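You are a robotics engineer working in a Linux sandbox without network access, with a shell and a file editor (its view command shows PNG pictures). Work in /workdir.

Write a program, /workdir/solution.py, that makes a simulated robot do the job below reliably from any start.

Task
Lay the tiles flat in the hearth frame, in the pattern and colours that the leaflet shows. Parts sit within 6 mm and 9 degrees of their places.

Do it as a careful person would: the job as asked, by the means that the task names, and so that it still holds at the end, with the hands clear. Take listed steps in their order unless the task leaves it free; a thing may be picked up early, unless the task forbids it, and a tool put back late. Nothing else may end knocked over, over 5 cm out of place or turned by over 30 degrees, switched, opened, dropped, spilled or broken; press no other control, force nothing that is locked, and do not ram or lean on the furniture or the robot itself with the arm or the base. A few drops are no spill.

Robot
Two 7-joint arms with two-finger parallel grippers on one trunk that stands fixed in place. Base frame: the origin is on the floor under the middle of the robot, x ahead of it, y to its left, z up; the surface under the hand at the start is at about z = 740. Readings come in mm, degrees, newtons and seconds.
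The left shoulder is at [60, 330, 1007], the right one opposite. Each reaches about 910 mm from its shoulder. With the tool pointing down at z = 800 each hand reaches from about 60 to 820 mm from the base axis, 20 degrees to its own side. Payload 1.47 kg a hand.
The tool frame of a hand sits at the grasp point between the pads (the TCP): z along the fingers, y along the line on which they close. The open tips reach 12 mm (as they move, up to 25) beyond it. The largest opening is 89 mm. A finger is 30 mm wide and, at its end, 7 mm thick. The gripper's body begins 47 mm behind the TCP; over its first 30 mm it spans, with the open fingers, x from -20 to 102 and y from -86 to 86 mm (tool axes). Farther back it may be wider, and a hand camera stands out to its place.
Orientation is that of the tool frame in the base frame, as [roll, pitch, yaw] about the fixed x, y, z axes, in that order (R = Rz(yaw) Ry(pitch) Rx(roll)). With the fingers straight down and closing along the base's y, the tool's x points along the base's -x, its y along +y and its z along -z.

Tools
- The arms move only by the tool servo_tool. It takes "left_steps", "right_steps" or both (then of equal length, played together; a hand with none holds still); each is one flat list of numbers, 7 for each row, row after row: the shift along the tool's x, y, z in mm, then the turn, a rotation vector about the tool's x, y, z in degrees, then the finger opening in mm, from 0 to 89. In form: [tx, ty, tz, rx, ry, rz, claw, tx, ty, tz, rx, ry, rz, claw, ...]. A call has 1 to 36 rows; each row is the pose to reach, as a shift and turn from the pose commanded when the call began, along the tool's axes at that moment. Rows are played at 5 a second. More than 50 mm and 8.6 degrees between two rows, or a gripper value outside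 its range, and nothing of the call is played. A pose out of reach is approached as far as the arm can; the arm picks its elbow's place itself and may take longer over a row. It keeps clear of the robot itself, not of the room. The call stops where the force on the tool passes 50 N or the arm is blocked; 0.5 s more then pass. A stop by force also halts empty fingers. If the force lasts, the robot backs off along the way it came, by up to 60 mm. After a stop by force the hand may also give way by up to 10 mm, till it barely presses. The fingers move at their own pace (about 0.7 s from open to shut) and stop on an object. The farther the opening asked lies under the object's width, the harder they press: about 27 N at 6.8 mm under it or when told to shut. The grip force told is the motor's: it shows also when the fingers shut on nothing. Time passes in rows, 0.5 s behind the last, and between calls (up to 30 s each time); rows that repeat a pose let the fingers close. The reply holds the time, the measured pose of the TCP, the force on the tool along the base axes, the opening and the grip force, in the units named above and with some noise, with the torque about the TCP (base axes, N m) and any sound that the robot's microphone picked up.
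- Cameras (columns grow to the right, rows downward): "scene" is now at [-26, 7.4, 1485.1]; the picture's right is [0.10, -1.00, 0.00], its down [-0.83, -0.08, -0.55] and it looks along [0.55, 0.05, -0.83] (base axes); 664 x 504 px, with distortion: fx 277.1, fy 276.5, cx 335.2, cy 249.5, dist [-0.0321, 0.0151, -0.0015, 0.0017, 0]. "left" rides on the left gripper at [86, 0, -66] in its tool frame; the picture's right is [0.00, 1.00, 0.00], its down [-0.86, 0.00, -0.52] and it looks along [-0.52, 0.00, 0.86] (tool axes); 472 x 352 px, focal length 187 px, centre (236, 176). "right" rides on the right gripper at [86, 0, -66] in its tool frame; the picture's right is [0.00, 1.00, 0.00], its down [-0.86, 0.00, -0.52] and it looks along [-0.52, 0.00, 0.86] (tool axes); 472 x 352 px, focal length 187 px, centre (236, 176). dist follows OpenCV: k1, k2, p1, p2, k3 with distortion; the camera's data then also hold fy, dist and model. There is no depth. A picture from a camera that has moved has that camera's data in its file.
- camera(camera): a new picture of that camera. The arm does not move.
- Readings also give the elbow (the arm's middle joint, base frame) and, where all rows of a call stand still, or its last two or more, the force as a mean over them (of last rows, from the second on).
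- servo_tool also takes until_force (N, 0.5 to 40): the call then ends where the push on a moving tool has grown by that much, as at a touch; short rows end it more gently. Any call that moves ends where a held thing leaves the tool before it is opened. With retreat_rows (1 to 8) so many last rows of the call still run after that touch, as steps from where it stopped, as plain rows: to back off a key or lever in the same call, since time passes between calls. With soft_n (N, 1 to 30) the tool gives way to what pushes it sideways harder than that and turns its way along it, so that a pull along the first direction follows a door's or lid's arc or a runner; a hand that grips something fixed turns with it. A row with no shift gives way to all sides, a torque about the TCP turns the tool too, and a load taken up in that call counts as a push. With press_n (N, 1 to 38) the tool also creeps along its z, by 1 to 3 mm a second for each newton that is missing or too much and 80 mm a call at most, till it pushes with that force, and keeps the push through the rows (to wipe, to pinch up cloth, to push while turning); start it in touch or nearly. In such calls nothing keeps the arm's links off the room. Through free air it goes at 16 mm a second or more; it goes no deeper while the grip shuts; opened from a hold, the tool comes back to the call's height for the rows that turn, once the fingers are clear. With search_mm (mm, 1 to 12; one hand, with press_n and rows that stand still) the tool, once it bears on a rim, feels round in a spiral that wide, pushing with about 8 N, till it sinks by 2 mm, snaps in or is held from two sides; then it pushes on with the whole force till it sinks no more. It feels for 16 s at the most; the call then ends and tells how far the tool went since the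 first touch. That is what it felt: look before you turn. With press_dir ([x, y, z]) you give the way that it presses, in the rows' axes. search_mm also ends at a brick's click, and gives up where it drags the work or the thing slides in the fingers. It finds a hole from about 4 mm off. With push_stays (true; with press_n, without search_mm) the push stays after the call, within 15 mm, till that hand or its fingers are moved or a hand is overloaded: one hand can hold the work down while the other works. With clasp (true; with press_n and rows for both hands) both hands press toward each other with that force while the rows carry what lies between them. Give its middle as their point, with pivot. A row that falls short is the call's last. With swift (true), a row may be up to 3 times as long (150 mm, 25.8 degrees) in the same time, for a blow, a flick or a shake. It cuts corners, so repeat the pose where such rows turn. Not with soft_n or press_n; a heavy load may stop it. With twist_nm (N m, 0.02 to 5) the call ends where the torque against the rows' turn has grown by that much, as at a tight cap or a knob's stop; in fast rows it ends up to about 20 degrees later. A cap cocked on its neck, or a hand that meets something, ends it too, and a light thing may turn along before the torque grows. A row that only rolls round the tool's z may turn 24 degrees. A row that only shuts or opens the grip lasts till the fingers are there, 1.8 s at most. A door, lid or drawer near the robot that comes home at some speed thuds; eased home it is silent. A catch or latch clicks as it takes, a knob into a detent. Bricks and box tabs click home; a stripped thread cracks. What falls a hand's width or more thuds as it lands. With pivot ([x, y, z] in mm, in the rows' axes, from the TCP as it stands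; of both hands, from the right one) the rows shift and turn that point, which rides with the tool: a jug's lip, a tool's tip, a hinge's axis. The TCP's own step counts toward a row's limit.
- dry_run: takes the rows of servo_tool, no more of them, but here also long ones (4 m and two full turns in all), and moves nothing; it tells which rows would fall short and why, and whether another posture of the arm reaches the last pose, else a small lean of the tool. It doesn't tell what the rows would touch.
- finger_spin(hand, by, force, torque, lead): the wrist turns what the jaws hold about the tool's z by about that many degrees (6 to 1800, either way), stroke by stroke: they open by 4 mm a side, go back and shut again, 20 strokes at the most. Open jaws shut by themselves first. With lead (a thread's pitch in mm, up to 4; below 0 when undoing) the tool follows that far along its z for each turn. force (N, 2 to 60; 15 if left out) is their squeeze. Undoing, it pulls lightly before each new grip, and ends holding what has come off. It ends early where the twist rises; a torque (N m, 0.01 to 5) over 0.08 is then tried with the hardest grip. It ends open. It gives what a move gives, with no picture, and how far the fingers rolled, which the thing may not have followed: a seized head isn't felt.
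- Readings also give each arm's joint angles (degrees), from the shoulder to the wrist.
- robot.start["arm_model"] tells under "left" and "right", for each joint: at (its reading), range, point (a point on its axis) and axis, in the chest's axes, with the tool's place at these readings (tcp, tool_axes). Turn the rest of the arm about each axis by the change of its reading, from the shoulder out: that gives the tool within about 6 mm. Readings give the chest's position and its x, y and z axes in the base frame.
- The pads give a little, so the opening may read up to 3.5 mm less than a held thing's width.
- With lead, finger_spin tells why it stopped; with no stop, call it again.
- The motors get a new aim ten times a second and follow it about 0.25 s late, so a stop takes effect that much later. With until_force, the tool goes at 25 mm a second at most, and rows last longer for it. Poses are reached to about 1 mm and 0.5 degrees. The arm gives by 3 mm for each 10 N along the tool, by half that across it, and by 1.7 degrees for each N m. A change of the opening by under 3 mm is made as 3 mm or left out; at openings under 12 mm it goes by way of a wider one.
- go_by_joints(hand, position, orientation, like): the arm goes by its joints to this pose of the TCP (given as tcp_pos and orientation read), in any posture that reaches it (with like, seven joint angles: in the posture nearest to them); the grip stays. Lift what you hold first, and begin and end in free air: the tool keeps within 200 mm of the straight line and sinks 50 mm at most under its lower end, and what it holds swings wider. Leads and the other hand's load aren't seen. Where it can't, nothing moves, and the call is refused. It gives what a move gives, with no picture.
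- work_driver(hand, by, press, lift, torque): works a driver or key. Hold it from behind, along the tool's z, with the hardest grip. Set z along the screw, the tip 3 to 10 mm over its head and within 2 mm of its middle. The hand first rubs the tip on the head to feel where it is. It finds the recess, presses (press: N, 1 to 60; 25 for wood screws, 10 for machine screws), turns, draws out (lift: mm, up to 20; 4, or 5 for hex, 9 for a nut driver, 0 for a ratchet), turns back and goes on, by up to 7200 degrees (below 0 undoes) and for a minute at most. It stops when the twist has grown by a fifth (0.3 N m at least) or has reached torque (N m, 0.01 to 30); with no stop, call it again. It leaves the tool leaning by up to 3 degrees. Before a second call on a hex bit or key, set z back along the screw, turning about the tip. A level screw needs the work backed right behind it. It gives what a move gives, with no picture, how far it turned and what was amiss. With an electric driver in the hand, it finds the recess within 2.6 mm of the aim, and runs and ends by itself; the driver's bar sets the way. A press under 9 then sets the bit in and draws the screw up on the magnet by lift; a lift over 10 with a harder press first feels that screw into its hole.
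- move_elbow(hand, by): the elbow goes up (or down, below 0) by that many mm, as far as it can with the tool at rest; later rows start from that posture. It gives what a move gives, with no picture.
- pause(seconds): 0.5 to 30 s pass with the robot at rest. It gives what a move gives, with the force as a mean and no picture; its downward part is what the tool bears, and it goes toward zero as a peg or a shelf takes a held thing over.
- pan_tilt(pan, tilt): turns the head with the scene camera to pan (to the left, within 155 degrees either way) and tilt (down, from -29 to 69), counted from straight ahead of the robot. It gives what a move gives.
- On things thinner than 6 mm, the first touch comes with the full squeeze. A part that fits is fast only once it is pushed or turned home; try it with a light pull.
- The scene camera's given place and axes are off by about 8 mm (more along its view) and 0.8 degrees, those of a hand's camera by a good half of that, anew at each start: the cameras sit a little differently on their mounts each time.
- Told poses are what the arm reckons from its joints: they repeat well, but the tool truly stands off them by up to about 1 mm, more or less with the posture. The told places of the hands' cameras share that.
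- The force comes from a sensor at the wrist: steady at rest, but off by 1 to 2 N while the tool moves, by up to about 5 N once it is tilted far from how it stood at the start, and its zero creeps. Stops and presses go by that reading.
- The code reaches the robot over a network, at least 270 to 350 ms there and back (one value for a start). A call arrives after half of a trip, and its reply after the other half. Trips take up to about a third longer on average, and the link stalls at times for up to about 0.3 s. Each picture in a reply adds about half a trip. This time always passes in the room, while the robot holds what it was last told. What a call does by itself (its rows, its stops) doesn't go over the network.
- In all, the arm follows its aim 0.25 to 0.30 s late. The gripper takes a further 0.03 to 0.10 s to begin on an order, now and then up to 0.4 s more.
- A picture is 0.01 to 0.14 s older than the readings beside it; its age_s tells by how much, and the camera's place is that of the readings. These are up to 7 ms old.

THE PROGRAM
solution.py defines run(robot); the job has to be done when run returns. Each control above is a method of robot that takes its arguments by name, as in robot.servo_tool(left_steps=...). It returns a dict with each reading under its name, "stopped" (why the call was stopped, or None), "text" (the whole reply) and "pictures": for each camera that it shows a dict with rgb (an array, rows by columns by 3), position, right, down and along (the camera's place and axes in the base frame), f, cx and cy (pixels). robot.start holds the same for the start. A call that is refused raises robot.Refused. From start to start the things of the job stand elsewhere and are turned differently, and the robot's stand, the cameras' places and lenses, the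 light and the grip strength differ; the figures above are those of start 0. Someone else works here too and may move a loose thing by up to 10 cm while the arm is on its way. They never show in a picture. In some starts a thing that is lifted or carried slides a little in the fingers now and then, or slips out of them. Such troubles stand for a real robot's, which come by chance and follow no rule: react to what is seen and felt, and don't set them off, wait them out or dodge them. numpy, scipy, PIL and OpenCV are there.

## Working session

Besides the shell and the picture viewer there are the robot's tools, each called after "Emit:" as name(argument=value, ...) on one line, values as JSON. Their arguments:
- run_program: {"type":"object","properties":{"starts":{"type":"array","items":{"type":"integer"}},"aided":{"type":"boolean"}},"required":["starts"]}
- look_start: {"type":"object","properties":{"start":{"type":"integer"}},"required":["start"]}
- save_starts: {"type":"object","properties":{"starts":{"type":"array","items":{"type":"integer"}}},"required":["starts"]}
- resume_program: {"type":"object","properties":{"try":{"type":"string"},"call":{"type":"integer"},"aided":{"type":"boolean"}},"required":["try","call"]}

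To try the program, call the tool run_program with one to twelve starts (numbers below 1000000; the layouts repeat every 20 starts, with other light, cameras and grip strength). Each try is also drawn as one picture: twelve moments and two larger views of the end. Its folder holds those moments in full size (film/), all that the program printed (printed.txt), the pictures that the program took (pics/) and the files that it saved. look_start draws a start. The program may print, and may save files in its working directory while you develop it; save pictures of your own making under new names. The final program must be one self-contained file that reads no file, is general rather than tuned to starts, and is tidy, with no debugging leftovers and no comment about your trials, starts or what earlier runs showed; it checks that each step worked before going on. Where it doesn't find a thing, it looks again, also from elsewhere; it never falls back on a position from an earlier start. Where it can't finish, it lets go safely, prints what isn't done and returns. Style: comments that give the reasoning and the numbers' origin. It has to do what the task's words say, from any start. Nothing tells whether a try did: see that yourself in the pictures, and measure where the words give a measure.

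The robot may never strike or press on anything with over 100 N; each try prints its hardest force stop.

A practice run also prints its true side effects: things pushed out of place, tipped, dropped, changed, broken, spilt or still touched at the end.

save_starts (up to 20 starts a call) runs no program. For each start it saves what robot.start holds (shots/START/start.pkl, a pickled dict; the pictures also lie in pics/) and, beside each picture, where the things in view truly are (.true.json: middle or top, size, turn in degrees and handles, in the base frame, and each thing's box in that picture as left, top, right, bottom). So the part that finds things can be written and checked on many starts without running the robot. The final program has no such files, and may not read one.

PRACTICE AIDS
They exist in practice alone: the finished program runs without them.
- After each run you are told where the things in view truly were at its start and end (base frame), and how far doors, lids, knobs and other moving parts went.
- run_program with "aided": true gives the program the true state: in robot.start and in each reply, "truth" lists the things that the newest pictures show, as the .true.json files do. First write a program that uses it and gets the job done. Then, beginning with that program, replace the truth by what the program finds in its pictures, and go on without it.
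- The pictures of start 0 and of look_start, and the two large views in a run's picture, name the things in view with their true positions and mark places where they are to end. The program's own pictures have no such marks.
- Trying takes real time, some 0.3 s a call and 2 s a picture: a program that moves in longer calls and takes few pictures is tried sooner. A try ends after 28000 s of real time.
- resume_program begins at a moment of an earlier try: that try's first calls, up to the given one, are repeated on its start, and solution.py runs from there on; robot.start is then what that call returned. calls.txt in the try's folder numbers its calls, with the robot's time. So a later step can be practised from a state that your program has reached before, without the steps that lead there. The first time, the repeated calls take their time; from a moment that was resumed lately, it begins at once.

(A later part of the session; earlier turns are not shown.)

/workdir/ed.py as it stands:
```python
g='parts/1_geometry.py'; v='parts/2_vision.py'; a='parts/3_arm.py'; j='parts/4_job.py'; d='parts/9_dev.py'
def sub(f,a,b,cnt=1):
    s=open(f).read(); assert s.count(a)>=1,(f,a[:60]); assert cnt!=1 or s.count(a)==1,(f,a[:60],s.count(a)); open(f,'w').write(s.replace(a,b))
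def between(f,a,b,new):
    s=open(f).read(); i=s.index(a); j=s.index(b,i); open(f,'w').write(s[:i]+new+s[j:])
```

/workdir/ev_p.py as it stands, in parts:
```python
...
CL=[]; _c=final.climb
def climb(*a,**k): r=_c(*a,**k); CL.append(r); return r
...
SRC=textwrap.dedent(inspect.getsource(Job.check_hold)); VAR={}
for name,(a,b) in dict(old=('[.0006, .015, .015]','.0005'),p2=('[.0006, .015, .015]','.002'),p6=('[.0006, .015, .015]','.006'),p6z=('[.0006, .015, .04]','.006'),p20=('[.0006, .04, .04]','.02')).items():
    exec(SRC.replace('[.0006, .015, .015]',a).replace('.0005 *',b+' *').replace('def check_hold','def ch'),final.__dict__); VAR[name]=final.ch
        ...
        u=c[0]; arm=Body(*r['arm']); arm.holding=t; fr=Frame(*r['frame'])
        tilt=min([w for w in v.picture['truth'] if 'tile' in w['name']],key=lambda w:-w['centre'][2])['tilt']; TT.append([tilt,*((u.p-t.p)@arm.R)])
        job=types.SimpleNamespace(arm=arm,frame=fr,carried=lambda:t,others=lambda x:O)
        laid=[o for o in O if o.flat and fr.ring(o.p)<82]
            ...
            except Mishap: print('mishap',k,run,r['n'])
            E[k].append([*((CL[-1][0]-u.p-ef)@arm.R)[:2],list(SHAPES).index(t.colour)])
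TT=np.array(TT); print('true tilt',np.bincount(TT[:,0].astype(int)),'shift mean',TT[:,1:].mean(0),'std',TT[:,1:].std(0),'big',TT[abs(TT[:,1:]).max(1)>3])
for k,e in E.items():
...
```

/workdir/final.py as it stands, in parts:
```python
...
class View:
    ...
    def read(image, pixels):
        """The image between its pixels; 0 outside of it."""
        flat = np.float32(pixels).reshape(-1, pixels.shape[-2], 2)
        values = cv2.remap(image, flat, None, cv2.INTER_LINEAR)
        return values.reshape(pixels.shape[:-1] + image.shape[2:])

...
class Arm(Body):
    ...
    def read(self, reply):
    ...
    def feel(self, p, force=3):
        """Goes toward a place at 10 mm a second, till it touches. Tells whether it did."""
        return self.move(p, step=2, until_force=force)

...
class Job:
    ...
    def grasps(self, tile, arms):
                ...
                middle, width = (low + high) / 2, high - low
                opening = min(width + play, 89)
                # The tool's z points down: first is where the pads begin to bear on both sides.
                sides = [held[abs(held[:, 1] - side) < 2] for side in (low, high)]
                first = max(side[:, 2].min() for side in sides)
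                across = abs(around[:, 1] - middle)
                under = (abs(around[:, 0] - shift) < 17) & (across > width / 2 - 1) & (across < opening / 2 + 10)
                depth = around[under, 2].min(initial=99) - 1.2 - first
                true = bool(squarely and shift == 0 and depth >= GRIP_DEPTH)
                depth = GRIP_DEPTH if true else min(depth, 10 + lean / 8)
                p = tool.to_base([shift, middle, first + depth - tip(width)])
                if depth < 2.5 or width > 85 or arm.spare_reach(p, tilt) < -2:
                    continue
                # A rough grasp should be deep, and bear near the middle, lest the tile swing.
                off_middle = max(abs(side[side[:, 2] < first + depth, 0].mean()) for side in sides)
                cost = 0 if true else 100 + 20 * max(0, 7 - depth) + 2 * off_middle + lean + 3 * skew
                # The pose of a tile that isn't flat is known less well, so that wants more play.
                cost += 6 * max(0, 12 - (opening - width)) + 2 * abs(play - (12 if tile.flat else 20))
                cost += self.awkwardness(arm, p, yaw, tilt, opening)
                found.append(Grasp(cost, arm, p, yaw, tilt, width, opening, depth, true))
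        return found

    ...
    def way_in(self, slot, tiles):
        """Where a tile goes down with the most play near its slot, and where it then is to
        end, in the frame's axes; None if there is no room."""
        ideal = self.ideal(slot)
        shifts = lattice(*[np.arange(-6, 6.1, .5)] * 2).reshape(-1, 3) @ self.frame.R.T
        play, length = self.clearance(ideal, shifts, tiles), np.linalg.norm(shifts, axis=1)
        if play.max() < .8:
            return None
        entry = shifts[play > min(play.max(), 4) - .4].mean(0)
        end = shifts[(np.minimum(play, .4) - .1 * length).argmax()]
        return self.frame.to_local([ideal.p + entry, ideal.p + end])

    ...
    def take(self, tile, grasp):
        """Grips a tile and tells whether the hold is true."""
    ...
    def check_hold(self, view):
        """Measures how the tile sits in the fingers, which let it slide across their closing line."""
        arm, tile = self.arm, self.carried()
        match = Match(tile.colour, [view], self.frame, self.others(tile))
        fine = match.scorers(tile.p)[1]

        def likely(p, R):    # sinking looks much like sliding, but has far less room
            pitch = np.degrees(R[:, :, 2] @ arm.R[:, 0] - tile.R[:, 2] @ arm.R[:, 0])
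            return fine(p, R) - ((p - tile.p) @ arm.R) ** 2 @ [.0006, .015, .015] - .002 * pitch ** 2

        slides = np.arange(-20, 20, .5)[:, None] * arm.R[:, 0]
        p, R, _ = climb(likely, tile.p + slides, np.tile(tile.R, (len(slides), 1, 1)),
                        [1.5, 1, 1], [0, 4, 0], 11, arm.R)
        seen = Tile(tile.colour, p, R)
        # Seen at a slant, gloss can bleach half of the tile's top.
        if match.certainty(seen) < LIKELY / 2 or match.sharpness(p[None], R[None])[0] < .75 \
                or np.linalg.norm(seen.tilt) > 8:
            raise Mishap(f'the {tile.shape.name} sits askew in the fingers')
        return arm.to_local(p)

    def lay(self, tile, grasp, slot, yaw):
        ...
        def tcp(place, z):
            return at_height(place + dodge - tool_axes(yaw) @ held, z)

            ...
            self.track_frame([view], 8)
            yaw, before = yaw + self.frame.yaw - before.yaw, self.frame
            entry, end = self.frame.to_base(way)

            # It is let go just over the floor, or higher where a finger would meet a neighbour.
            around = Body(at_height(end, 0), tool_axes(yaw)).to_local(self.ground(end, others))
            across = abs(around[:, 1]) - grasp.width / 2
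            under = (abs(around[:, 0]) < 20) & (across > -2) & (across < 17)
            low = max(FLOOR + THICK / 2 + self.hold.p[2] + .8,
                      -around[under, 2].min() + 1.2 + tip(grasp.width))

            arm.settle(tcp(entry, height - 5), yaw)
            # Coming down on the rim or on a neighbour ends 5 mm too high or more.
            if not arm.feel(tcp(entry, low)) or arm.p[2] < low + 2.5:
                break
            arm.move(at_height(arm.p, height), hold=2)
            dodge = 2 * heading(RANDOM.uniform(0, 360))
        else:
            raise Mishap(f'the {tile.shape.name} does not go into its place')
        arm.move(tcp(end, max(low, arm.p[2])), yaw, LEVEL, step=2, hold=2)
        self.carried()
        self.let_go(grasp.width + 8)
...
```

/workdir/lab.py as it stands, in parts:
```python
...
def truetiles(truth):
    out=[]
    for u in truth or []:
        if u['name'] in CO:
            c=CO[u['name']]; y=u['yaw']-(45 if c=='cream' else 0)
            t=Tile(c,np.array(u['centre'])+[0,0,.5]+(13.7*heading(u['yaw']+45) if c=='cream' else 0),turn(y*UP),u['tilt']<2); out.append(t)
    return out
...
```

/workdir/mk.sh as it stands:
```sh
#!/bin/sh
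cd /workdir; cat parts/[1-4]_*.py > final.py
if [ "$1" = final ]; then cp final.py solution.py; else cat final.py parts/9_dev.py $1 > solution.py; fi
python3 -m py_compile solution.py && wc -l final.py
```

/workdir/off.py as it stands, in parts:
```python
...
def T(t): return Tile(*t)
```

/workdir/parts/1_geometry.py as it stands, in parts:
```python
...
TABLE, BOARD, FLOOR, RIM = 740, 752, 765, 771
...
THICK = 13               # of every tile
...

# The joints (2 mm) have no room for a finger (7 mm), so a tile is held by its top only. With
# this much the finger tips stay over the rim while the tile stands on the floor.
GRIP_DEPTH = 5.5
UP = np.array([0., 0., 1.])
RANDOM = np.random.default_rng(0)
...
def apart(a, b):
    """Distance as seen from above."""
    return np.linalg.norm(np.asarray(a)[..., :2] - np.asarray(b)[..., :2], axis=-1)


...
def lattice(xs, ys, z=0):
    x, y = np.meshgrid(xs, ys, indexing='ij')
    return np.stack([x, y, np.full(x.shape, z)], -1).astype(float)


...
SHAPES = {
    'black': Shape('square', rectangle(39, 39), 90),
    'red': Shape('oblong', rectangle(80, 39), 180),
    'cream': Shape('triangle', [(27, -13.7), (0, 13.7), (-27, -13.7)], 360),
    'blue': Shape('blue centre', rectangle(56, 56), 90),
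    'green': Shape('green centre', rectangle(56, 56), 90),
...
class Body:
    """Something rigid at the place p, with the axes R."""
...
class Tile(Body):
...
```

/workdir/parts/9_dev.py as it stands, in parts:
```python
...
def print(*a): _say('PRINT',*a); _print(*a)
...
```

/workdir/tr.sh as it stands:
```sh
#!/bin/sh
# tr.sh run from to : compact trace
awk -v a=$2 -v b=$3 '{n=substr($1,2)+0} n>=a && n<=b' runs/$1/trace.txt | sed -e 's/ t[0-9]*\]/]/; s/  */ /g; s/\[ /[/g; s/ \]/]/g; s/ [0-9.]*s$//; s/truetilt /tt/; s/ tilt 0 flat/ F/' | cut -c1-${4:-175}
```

```bash
cd /workdir && for s in 13 12 8; do echo == $s; ./tr.sh 016_start$s 0 900 120 | grep -E "hold|SEAT|SLIDE|DRAG|PRINT|feel True|STOP" | sed -e 's/score.*gap/gap/' | awk '{printf "%s%s", $0, (/hold/?" ":"\n")}' | cut -c1-150; done
```

```text
== 13
[7] feel True [-0.2 -0.1 15.1] F [0. -0.1 0.4] T [0.06 0.01 0.]
[28] feel True [0.3 -0. 14.8] F [0. 0.1 0.3] T [-0.03 0.02 0.01]
[43] PRINT The leaflet shows a blue centre.
[67] hold [-0.9 -0.4 -0.7] pitch 2.9 gap 38.8 | err [-0. -0.6 -0.4] 0.3 tt0 [76] SEAT black [0.1 0.8] [0.8 0.1]
[86] hold [-0.9 0.4 0.9] pitch 0.4 gap 38.8 | err [-0.3 -0.9 -0.8] -0.1 tt1 [97] SEAT black [1. 1.5] [1.8 0.2]
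[109] hold [-0.6 0.5 0.5] pitch 0.8 gap 38.8 | err [-1.5 -1.1 -1.7] -0.2 tt1 [118] SEAT black [0.8 -0.2] [0.9 0.4]
[128] hold [3.3 -0.1 0.8] pitch 5.3 gap 38.8 | err [-1.9 -0.9 3.8] 0.2 tt1 [137] SEAT black [-0.2 -3.2] [3.2 0.5]
[137] SLIDE black [603.4 48.8 771.5] yaw 89.4 F [0.2 3.2] 0.5
[137] DRAG black [603.4 48.8 771.5] yaw 89.4 F [0.2 3.2] 0.5
[139] feel True [-0.1 0. 15.7] F [-0.2 -0.5 0.9] T [0.04 0.01 0.]
[146] SEAT black [0.5 -2.6] [2.7 0.9]
[146] SLIDE black [603.9 49.4 771.5] yaw 179.2 F [-0.5 2.6] 0.9
[146] DRAG black [603.9 49.4 771.5] yaw 179.2 F [-0.5 2.6] 0.9
[148] feel True [0.2 0.3 16.] F [-0.1 0. 0.3] T [-0.02 0.01 -0.01]
[155] SEAT black [-0.1 -3.] [3. 0.3]
[165] hold [-0.2 -0.2 -0.2] pitch 0.7 gap 38.8 | err [1. -0.7 -0.3] -0.3 tt1 [174] SEAT red [0.6 -0.1] [0.6 0.2]
[186] hold [-1. 0.7 0.3] pitch 1.3 gap 38.8 | err [-0.6 -0.7 -0.9] 0.0 tt0 [197] SEAT red [0.9 -0.6] [1.1 0.1]
[207] hold [-1.2 1.3 -0.2] pitch 1.3 gap 39.1 | err [-0.7 -1.5 0.6] -0.2 tt1 [216] SEAT red [-0.3 0.5] [0.6 1.]
[216] PRINT Setback: the laid tiles leave no room for the next.
[242] SLIDE black [604.4 50.2 771.5] yaw 179.8 F [-0.4 1.8] 0.1
[242] DRAG black [604.4 50.2 771.5] yaw 179.8 F [-0.4 1.8] 0.1
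[244] feel True [0.2 0.3 15.7] F [0.4 0.3 0.2] T [-0.04 0.04 0.01]
[251] SEAT black [0.2 -2.9] [2.9 0.2]
[251] SLIDE black [604.6 49.1 771.5] yaw -90.3 F [-0.2 2.9] 0.2
[251] DRAG black [604.6 49.1 771.5] yaw -90.3 F [-0.2 2.9] 0.2
[253] feel True [0.5 0.6 15.6] F [-0.1 -0.2 0.4] T [0.02 0.04 0.]
[260] SEAT black [0.6 -3.2] [3.2 0.2]
[260] PRINT Setback: the laid tiles leave no room for the next.
[285] SLIDE black [604.6 50.5 771.5] yaw 179.4 F [-0.3 1.8] 0.5
[285] DRAG black [604.6 50.5 771.5] yaw 179.4 F [-0.3 1.8] 0.5
[287] feel True [-0.1 0.3 15.7] F [0.3 -0.1 0.6] T [-0.04 0.05 0.]
[294] SEAT black [0.2 -2.9] [2.9 0.8]
[294] SLIDE black [604.6 49.5 771.5] yaw -90.8 F [-0.2 2.9] 0.8
[294] DRAG black [604.6 49.5 771.5] yaw -90.8 F [-0.2 2.9] 0.8
[296] feel True [-0.1 0.5 15.8] F [-0.1 -0.1 0.7] T [-0.02 0.01 0.]
[303] SEAT black [0.2 -2.8] [2.9 0.8]
[303] PRINT Setback: the laid tiles leave no room for the next.
[328] SLIDE black [604.7 51. 771.5] yaw 89.5 F [-0.2 1.8] 0.5
[328] DRAG black [604.7 51. 771.5] yaw 89.5 F [-0.2 1.8] 0.5
[330] feel True [0.7 0.1 15.7] F [-0.1 0. 0.7] T [-0.01 0.03 0.01]
[337] SEAT black [0.8 -2.1] [2.3 0.4]
[337] SLIDE black [604.5 50.8 771.5] yaw -0.1 F [-0.8 2.1] 0.4
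[337] DRAG black [604.5 50.8 771.5] yaw -0.1 F [-0.8 2.1] 0.4
[339] feel True [-0. 0.4 15.7] F [-0.2 -0.6 0.2] T [0.07 -0.02 0.]
[346] SEAT black [0. -0.1] [0.1 0.2]
[358] feel True [0.7 -0.5 15.1] F [0. -0.1 0.9] T [0.01 0.03 -0.01]
[371] hold [-0.4 -0.1 -0.8] pitch 0.8 gap 38.8 | err [0.5 -0.6 0.6] 0.2 tt0 [380] SEAT red [-0.4 0.4] [0.5 0.4]
[390] hold [-0.9 0.9 0.2] pitch 0.3 gap 27.5 | err [-1. -1. -0.8] 0.8 tt1 [399] SEAT cream [-0.2 0.5] [0.5 1.7]
[412] hold [-0.6 -0.1 0.6] pitch 2.6 gap 27.5 | err [0.2 -1.6 -1.5] 0.9 tt1 [421] SEAT cream [-1.1 -0.3] [1.2 1.2]
[431] hold [-0.3 0.9 -0.] pitch 0.9 gap 27.5 | err [0.4 0.1 -0.2] 0.1 tt0 [442] SEAT cream [0.5 0.] [0.5 0.]
[454] hold [-2.1 -0.3 0.8] pitch 0.8 gap 27.5 | err [0.2 -1.3 -1.1] -0.2 tt0 [463] SEAT cream [1.1 0.1] [1.1 0.]
[473] feel True [-0.4 0.2 22.8] F [0.1 0. 0.6] T [0.01 -0.04 0.01]
[485] hold [-1.8 -0.5 0.8] pitch 0.9 gap 55.8 | err [1.3 -1.8 -1.4] 0.1 tt0 [494] SEAT blue [-1.4 2.1] [2.5 0.4]
[507] PRINT All 13 tiles lie in their places.
== 12
[7] feel True [-0.2 -0.2 14.2] F [-0.4 -0.3 0.7] T [0.09 -0.02 0.]
[28] feel True [0.4 0.1 15.1] F [0.4 -0.1 0.1] T [-0.01 0.04 0.]
[43] PRINT The leaflet shows a blue centre.
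[69] hold [-0.5 0.1 -0.2] pitch 2.2 gap 38.7 | err [-0.8 -1.3 0.1] 0.2 tt1 [79] SEAT black [-0.2 0.3] [0.3 0.]
[90] hold [-1. -0.1 -0.4] pitch 3.5 gap 38.7 | err [0.5 -1.4 -0.4] 0.1 tt0 [99] SEAT black [-0.8 -0.2] [0.9 0.7]
[111] hold [-1.5 0.3 0.4] pitch 0.2 gap 38.7 | err [0.5 0.2 -1.1] -0.0 tt0 [120] SEAT black [-2.2 -1.8] [2.9 0.3]
[120] SLIDE black [599. 48.3 771.5] yaw -89.6 F [2.2 1.8] -0.3
[120] DRAG black [599. 48.3 771.5] yaw -89.6 F [2.2 1.8] -0.3
[122] feel True [0.7 0.6 16.] F [-0.4 -0.1 0.7] T [0. -0.02 0.]
[129] SEAT black [-0.2 -1.9] [1.9 0.1]
[129] SLIDE black [601.2 48.7 771.5] yaw 0.1 F [0.2 1.9] 0.1
[129] DRAG black [601.2 48.7 771.5] yaw 0.1 F [0.2 1.9] 0.1
[131] feel True [-0.1 0.5 16.] F [-0.1 0.4 0.3] T [-0.08 -0.02 0.]
[138] SEAT black [0.5 -1.8] [1.9 0.]
[150] hold [-1.1 0.6 -0.2] pitch 2.8 gap 39.3 | err [-0.6 -1.6 -0.4] -0.6 tt1 [159] SEAT black [-0. -0.9] [0.9 0.5]
[171] hold [2.3 1.1 0.6] pitch 0.5 gap 38.7 | err [-0.5 -2.6 1.4] 0.0 tt0 [182] SEAT red [-0.1 0.7] [0.7 0.2]
[192] hold [-0.1 0.8 0.] pitch 0.6 gap 38.7 | err [-0.7 -1.9 -0.5] -0.4 tt0 [201] SEAT red [-0.4 -0.3] [0.5 0.6]
[215] hold [0.4 0.8 0.] pitch 1.4 gap 38.7 | err [-0.4 -0.7 -0.2] 0.2 tt0 [224] SEAT red [0.5 -2.] [2.1 0.1]
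[226] SLIDE red [540.5 48.5 771.5] yaw 180.0 F [-0.5 2.] 0.1
[226] DRAG red [540.5 48.5 771.5] yaw 180.0 F [-0.5 2.] 0.1
[228] feel True [-1. -0.3 16.3] F [-0.3 -0.6 0.5] T [0.09 -0.03 0.01]
[235] SEAT red [0.2 -1.9] [1.9 0.]
[235] SLIDE red [540.3 48.6 771.5] yaw -0.0 F [-0.2 1.9] 0.0
[235] DRAG red [540.3 48.6 771.5] yaw -0.0 F [-0.2 1.9] 0.0
[237] feel True [0.5 -0.1 16.2] F [0.1 -0.5 0.2] T [0.07 0.03 0.]
[244] SEAT red [0.6 -2.] [2.1 0.1]
[258] feel True [0.6 -0.1 15.6] F [0.5 0.1 1.1] T [0.08 0.05 0.04]
[272] hold [-0.8 1.7 -0.4] pitch 0.9 gap 38.7 | err [-0.5 -2.1 -0.1] -0.2 tt0 [281] SEAT red [-0.2 1.4] [1.4 1.]
[281] SLIDE red [539.7 -71.8 771.5] yaw -179.1 F [0.2 -1.4] -1.0
[281] DRAG red [539.7 -71.8 771.5] yaw -179.1 F [0.2 -1.4] -1.0
[283] feel True [-0.1 -0.7 16.] F [-0.7 0.2 0.2] T [-0.01 -0.1 0.]
[290] SEAT red [-0.2 1.] [1.1 0.6]
[300] hold [0.3 0.8 -0.1] pitch 1.6 gap 27.6 | err [-1.1 -0.1 0.4] -0.8 tt0 [309] SEAT cream [-0.7 1.] [1.2 0.2]
[321] hold [1. 0.1 0.1] pitch 1.6 gap 27.6 | err [-0.5 -1.8 -0.3] 0.0 tt1 [330] SEAT cream [-1.2 -2.6] [2.9 2.]
[330] SLIDE cream [570.2 18.2 771.5] yaw -43.0 F [1.2 2.6] -2.0
[330] DRAG cream [570.2 18.2 771.5] yaw -43.0 F [1.2 2.6] -2.0
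[332] feel True [0. 0.8 15.7] F [-0.1 -0.3 0.6] T [0.05 -0.03 0.01]
[339] SEAT cream [-0.9 -1.1] [1.4 1.]
[351] hold [-0.1 1.6 -0.1] pitch 2.4 gap 27.6 | err [-1.1 -0.7 -0.6] 0.2 tt0 [360] SEAT cream [0.8 1.2] [1.5 1.5]
[360] SLIDE cream [509.7 -41.6 771.5] yaw 136.6 F [-0.8 -1.2] -1.5
[360] DRAG cream [509.7 -41.6 771.5] yaw 136.6 F [-0.8 -1.2] -1.5
[362] feel True [-0.1 0.4 15.6] F [0.8 0. 0.2] T [0. 0.13 0.]
[369] SEAT cream [1.5 0.3] [1.6 1.4]
[379] feel True [-0.7 0.3 14.9] F [0.3 0.5 0.7] T [-0.07 0.02 0.01]
[392] hold [-1.5 -0.5 0.2] pitch 2.2 gap 27.6 | err [0.4 -1.7 -0.5] 0.1 tt0 [401] SEAT cream [-0.6 -2.2] [2.3 0.]
[411] hold [-1.5 -0.6 0.3] pitch 1.7 gap 55.6 | err [0.2 -1.7 -0.7] -0.3 tt0 [421] SEAT blue [-1.6 0.5] [1.7 0.9]
[432] PRINT All 13 tiles lie in their places.
== 8
[7] feel True [0. -0.2 14.4] F [0.2 -0.1 0.2] T [0.04 0.04 -0.01]
[28] feel True [0.9 0.1 15.] F [0. -0.3 0.] T [0.02 0.02 -0.01]
[43] PRINT The leaflet shows a blue centre.
[69] hold [-0.1 1.2 -0.7] pitch 3.3 gap 38.8 | err [0.4 0.7 0.8] -0.1 tt1 [78] SEAT black [-0.5 0.6] [0.7 0.1]
[88] hold [-0.1 0.6 -0.7] pitch 2.9 gap 38.8 | err [0.5 0.5 0.4] -0.2 tt1 [97] SEAT black [0.3 0.] [0.3 0.3]
[106] STOP stopped in row 10 (right hand): the held thing left the tool; the commanded pose is now the measured one
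[106] PRINT Setback: the tile slipped out of the fingers.
[138] feel True [0.4 -0.2 14.] F [-0.2 0. 0.7] T [-0.01 0. 0.]
[159] STOP stopped in row 7 (right hand): the held thing left the tool; the commanded pose is now the measured one
[159] PRINT Setback: the tile slipped out of the fingers.
[190] feel True [0.2 -0.4 13.7] F [0.2 0.1 0.8] T [0.01 0.02 0.]
[212] hold [1.7 0.4 1.5] pitch 4.0 gap 38.8 | err [-1.4 1.6 2.7] 0.3 tt1 [215] feel True [0.2 0.2 1.2] F [0. -0.2 0.8] T [0. 0.04 0.]
[222] SEAT black [-0.2 -1.2] [1.2 0.6]
[234] hold [-0.7 1. -0.1] pitch 2.7 gap 39.2 | err [0.4 0.1 0.3] 0.0 tt1 [243] SEAT black [0.7 -0.7] [1. 0.1]
[253] hold [0.7 0.5 -1.] pitch 0.8 gap 38.8 | err [1.1 1.6 0.1] -0.4 tt0 [262] SEAT red [-0.8 -0.4] [0.9 0.3]
[274] hold [0.3 0.7 0.] pitch 0.8 gap 38.8 | err [0.7 1.1 0.2] -0.2 tt0 [283] SEAT red [0.8 0.1] [0.8 0.4]
[299] feel True [0.2 -0.1 15.4] F [0.4 0.1 0.8] T [-0.04 0.02 0.01]
[313] hold [0.2 -0.8 0.3] pitch 1.0 gap 38.8 | err [0.2 0.1 -0.4] -0.0 tt0 [322] SEAT red [0.1 -0.3] [0.3 0.2]
[338] feel True [-0.2 0.1 14.8] F [0.2 0. 1.2] T [0.04 0.03 0.]
[352] hold [-0.1 0.5 0.5] pitch 0.3 gap 38.8 | err [0.8 0.2 -0.9] -0.4 tt1 [362] SEAT red [0.1 0.4] [0.4 0.2]
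[374] hold [1.1 -0.7 0.] pitch 0.5 gap 27.5 | err [1.4 1.7 0.5] 0.6 tt0 [383] SEAT cream [-0.2 1.] [1. 0.4]
[395] hold [-0.7 0.5 0.] pitch 1.1 gap 27.5 | err [-0.8 1.9 0.2] -0.1 tt1 [404] SEAT cream [0.3 -0.1] [0.3 0.9]
[414] hold [0.4 1.1 -0.2] pitch 0.8 gap 27.5 | err [2. 0.5 -0.2] -0.7 tt0 [423] SEAT cream [0.7 -0.1] [0.7 0.2]
[433] hold [2.3 1. 0.6] pitch 1.4 gap 27.5 | err [-0.8 1.3 1.6] -0.2 tt0 [444] SEAT cream [0.7 -0.2] [0.7 0.3]
[454] hold [-0.2 -0.2 0.5] pitch 0.4 gap 55.5 | err [0.3 1.4 -0.9] -0.0 tt0 [463] SEAT blue [0.7 -0.5] [0.9 0.3]
[474] PRINT All 13 tiles lie in their places.
```

```bash
cd /workdir && cat > z8.py <<'E'
from off import *
from lab import trueframe,truetiles
import sys
np.set_printoptions(precision=1,suppress=True)
for run in sys.argv[1:]:
    rec=pickle.load(open(f'runs/{run}/rec.pkl','rb')); last=None; out=[]
    for r in rec:
        if r['kind']=='locate' and len(r['views'])<=4: last=r
        if r['kind']!='hold': continue
        tr=r['views'][0]['pic']['truth']; t=T(r['tile']); arm=Body(*r['arm'])
        c=[u for u in truetiles(tr) if u.colour==t.colour and apart(u.p,t.p)<30 and u.p[2]>780]
        if not c: continue
        tilt=max([w for w in tr if 'tile' in w['name']],key=lambda w:w['centre'][2])['tilt']
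        s=(c[0].p-t.p)@arm.R
        if abs(s[0])>2.5 or abs(s[2])>1.4 or tilt>1: out.append(f"{r['n']} {t.colour} {s} t{tilt}")
    print(run,sum(r['kind']=='hold' for r in rec),'; '.join(out))
E
python3 z8.py $(ls runs | grep -E "^01[1256]_")
```

```text
011_start0 20 
011_start12 7 
011_start6 20 
011_start7 4 
012_start0 15 89 black [-2.7  0.6 -0.4] t0
012_start12 13 535 cream [ 1.2  1.5 -1.9] t1; 597 cream [-1.6 -1.9  1.5] t1
012_start14 13 
012_start6 15 365 cream [-2.9  2.3 -0.2] t1; 385 cream [-2.8 -0.  -0.6] t0
012_start7 8 
015_start12 11 
015_start13 13 397 cream [0.1 0.8 0.8] t2; 475 cream [-13.1  11.7  -0.8] t180
015_start15 13 
015_start16 17 353 cream [ 3.   2.5 -0.3] t0; 376 cream [ 3.1  0.1 -1. ] t0
015_start18 13 
015_start3 13 240 red [ 2.9 -0.3 -0.2] t0
015_start7 13 
015_start8 13 437 cream [ 3.   0.7 -0.4] t0; 458 cream [2.1 1.3 4.5] t5
016_start12 13 171 red [-0.3  0.6  2. ] t0
016_start13 13 128 black [1.4 0.8 4.6] t1
016_start8 13 212 black [ 0.3 -1.3  4.1] t1; 433 cream [0.7 0.6 2.2] t0
```

```bash
cd /workdir && python3 - <<'E'
from ed import *
between(g,"# The joints (2 mm) have no room","UP = np.array",'''# The joints have no room for a finger (7 mm), so the tips stay over the rim or the neighbours,
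# and a tile falls the last few mm. Held by its top 9 mm it is secure, and yet reaches 3 mm
# into its gap when let go. A tile on the frame's floor leaves 5.5 mm over the rim to take.
GRIP_DEPTH, LEAST_DEPTH = 9, 5.5
''')
sub(j,'''                true = bool(squarely and shift == 0 and depth >= GRIP_DEPTH)
                depth = GRIP_DEPTH if true else min(depth, 10 + lean / 8)
''','''                true = bool(squarely and shift == 0 and depth >= LEAST_DEPTH)
                depth = min(depth, GRIP_DEPTH if true else 10 + lean / 8)
''')
sub(j,'''                cost = 0 if true else 100 + 20 * max(0, 7 - depth) + 2 * off_middle + lean + 3 * skew
''','''                cost = 15 * max(0, GRIP_DEPTH - depth) + (0 if true else 100 + 2 * off_middle + lean + 3 * skew)
''')
sub(j,"                # A rough grasp should be deep, and bear near the middle, lest the tile swing.\n","                # A rough grasp should bear near the tile's middle, lest it swing.\n")
between(j,"        def likely(p, R):","        seen = Tile(tile.colour, p, R)",'''        def likely(p, R):    # mostly it sits within a mm or two; if it has slid, then downward
            shift = (p - tile.p) @ arm.R
            costs = shift ** 2 * [.002, .015, .015]
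            costs[:, 2] = np.where(shift[:, 2] > 0, np.minimum(costs[:, 2], .03), costs[:, 2])
            pitch = np.degrees(R[:, :, 2] @ arm.R[:, 0] - tile.R[:, 2] @ arm.R[:, 0])
            return fine(p, R) - costs.sum(1) - .002 * pitch ** 2

        slides = lattice(np.arange(-12, 12.1, .75), np.arange(0, 8.1, 1)).reshape(-1, 3) @ arm.R.T[[0, 2, 1]]
        p, R, _ = climb(likely, tile.p + slides, np.tile(tile.R, (len(slides), 1, 1)),
                        [1.5, 1, 1], [0, 4, 0], 11, arm.R)
''')
sub(j,'"""Measures how the tile sits in the fingers, which let it slide across their closing line."""','"""Measures how the tile sits in the fingers."""')
sub(j,"low = max(FLOOR + THICK / 2 + self.hold.p[2] + .8,","low = max(FLOOR + THICK / 2 + held[2] + .8,")
sub(j,'''            # Coming down on the rim or on a neighbour ends 5 mm too high or more.
            if not arm.feel(tcp(entry, low)) or arm.p[2] < low + 2.5:''','''            # Coming down on the rim or on a neighbour ends some 3 mm too high, or more.
            if not arm.feel(tcp(entry, low)) or arm.p[2] < low + 1.5:''')
sub(j,"        if play.max() < .8:\n","        if play.max() < -.5:    # up to there the chamfers nudge the neighbours aside\n")
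E
./mk.sh
python3 - <<'E'
s=open('/workdir/ev_p.py').read()
i=s.index("for name,(a,b)"); k=s.index("E={k")
s=s[:i]+'''for name,(a,b,c) in dict(old=('.0006','.015','9'),a=('.002','.015','.03'),b=('.005','.015','.03'),c=('.002','.015','.06'),d=('.005','.005','.03'),e=('.01','.01','.05')).items():
    exec(SRC.replace('[.002, .015, .015]',f'[{a}, .015, {b}]').replace('2], .03)',f'2], {c})').replace('def check_hold','def ch'),final.__dict__); VAR[name]=final.ch
'''+s[k:]
s=s.replace("E[k].append([*((CL[-1][0]-u.p-ef)@arm.R)[:2],list(SHAPES).index(t.colour)])","E[k].append([*((CL[-1][0]-u.p-ef)@arm.R),list(SHAPES).index(t.colour),TT[-1][3]])").replace("TT.append([tilt,","\n        if tilt>90: continue\n        TT.append([tilt,").replace("['tilt']; \n","['tilt']\n")
s=s[:s.index("TT=np.array(TT)")]+"pickle.dump(E,open('v/E_'+sys.argv[1]+'.pkl','wb'))\n"
open('/workdir/ev_p.py','w').write(s)
open('/workdir/ev_p2.py','w').write('''import pickle,glob,numpy as np
np.set_printoptions(precision=2,suppress=True,linewidth=200)
D=[pickle.load(open(f,'rb')) for f in glob.glob('v/E_*.pkl')]
for k in D[0]:
    e=np.vstack([d[k] for d in D]); sl=e[:,4]>1.9; n=e[~sl]
    print(k,*[f"| {np.sqrt((n[n[:,3]==c,:3]**2).mean(0))} mx {abs(n[n[:,3]==c,0]).max():.1f} {abs(n[n[:,3]==c,2]).max():.1f}" for c in range(4)],'slips x',e[sl,0].round(1),'z',e[sl,2].round(1))
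''')
E
rm -f v/E_*; (python3 ev_p.py 015_start7 015_start12 015_start3 015_start8 016_start8 016_start12 > v/a.txt &  python3 ev_p.py 015_start13 015_start15 015_start16 015_start18 016_start13 > v/b.txt; wait); cat v/a.txt v/b.txt; python3 ev_p2.py
```

```text
1539 final.py
old | [0.93 1.05 0.7 ] mx 2.1 1.7 | [0.68 0.69 0.52] mx 1.7 1.0 | [0.75 0.9  0.56] mx 1.6 1.5 | [1.06 0.25 0.94] mx 2.0 1.4 slips x [3.  2.6 1.4 1.  2.9] z [-3.7 -2.8 -1.7 -1.3 -3.4]
a | [0.98 1.1  1.14] mx 2.3 3.8 | [0.68 0.7  0.52] mx 1.5 1.0 | [0.86 0.89 0.65] mx 2.8 2.4 | [0.99 0.29 0.84] mx 1.8 1.2 slips x [ 0.2 -1.3  0.8 -0.4 -1.6] z [-0.7  2.7 -1.6  0.5  1.7]
b | [0.97 1.06 0.92] mx 1.9 3.0 | [0.65 0.7  0.53] mx 1.4 1.0 | [0.79 0.88 0.56] mx 1.8 1.5 | [0.93 0.27 0.8 ] mx 1.8 1.3 slips x [-0.1 -0.7  0.8 -0.6 -1.4] z [-0.4  2.  -1.6  0.8  1.5]
c | [0.91 1.03 0.65] mx 1.9 1.6 | [0.68 0.69 0.55] mx 1.5 1.1 | [0.73 0.89 0.53] mx 1.6 1.5 | [0.99 0.26 0.85] mx 1.9 1.3 slips x [ 0.2 -1.2  1.3  1.  -1.8] z [-0.6  2.5 -1.5 -1.3  1.9]
d | [0.96 1.08 0.92] mx 1.9 2.4 | [0.68 0.7  0.6 ] mx 1.5 1.4 | [0.9  0.89 0.75] mx 2.5 1.9 | [1.05 0.25 1.06] mx 2.0 1.8 slips x [-0.  -0.7  0.6  0.3 -1.2] z [-0.5  2.  -0.7 -0.5  1.3]
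e | [0.88 1.07 0.66] mx 2.0 1.7 | [0.67 0.69 0.59] mx 1.4 1.4 | [0.93 0.88 0.71] mx 2.4 1.9 | [0.82 0.27 0.79] mx 1.6 1.6 slips x [-0.6  0.4  0.4  0.4 -0.7] z [ 0.1  0.7 -1.1 -0.6  0.8]
```

```bash
cd /workdir && ls && cat mk.sh && cat ed.py && grep -n "\.002, \.015, \.015\|costs\[:, 2\]" parts/*.py && wc -l parts/*.py
```

```text
__pycache__
aided1.py
c1.py
c2.py
c3.py
c4.py
e1.py
ed.py
ev1.py
ev2.py
ev_e.py
ev_h.py
ev_l.py
ev_o.py
ev_o2.py
ev_o3.py
ev_o4.py
ev_p.py
ev_p2.py
ev_s.py
final.py
g1.py
h1.py
h2.py
h3.py
he1.py
lab.py
lg.py
mk.sh
mont.py
off.py
p1.py
p2.py
p3.py
p4.py
parts
parts_v1
parts_v2
parts_v3
pics
pl.py
pl2.py
runs
shots
sm.sh
solution.py
start0
t1.py
t2.py
t3.py
t4.py
t5.py
t6.py
t7.py
tr.sh
truth.py
v
vw.py
z1.py
z2.py
z3.py
z4.py
z5.py
z6.py
z7.py
z8.py
#!/bin/sh
cd /workdir; cat parts/[1-4]_*.py > final.py
if [ "$1" = final ]; then cp final.py solution.py; else cat final.py parts/9_dev.py $1 > solution.py; fi
python3 -m py_compile solution.py && wc -l final.py
g='parts/1_geometry.py'; v='parts/2_vision.py'; a='parts/3_arm.py'; j='parts/4_job.py'; d='parts/9_dev.py'
def sub(f,a,b,cnt=1):
    s=open(f).read(); assert s.count(a)>=1,(f,a[:60]); assert cnt!=1 or s.count(a)==1,(f,a[:60],s.count(a)); open(f,'w').write(s.replace(a,b))
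def between(f,a,b,new):
    s=open(f).read(); i=s.index(a); j=s.index(b,i); open(f,'w').write(s[:i]+new+s[j:])
parts/4_job.py:422:            costs = shift ** 2 * [.002, .015, .015]
parts/4_job.py:423:            costs[:, 2] = np.where(shift[:, 2] > 0, np.minimum(costs[:, 2], .03), costs[:, 2])
  240 parts/1_geometry.py
  416 parts/2_vision.py
  191 parts/3_arm.py
  692 parts/4_job.py
   86 parts/9_dev.py
 1625 total
```

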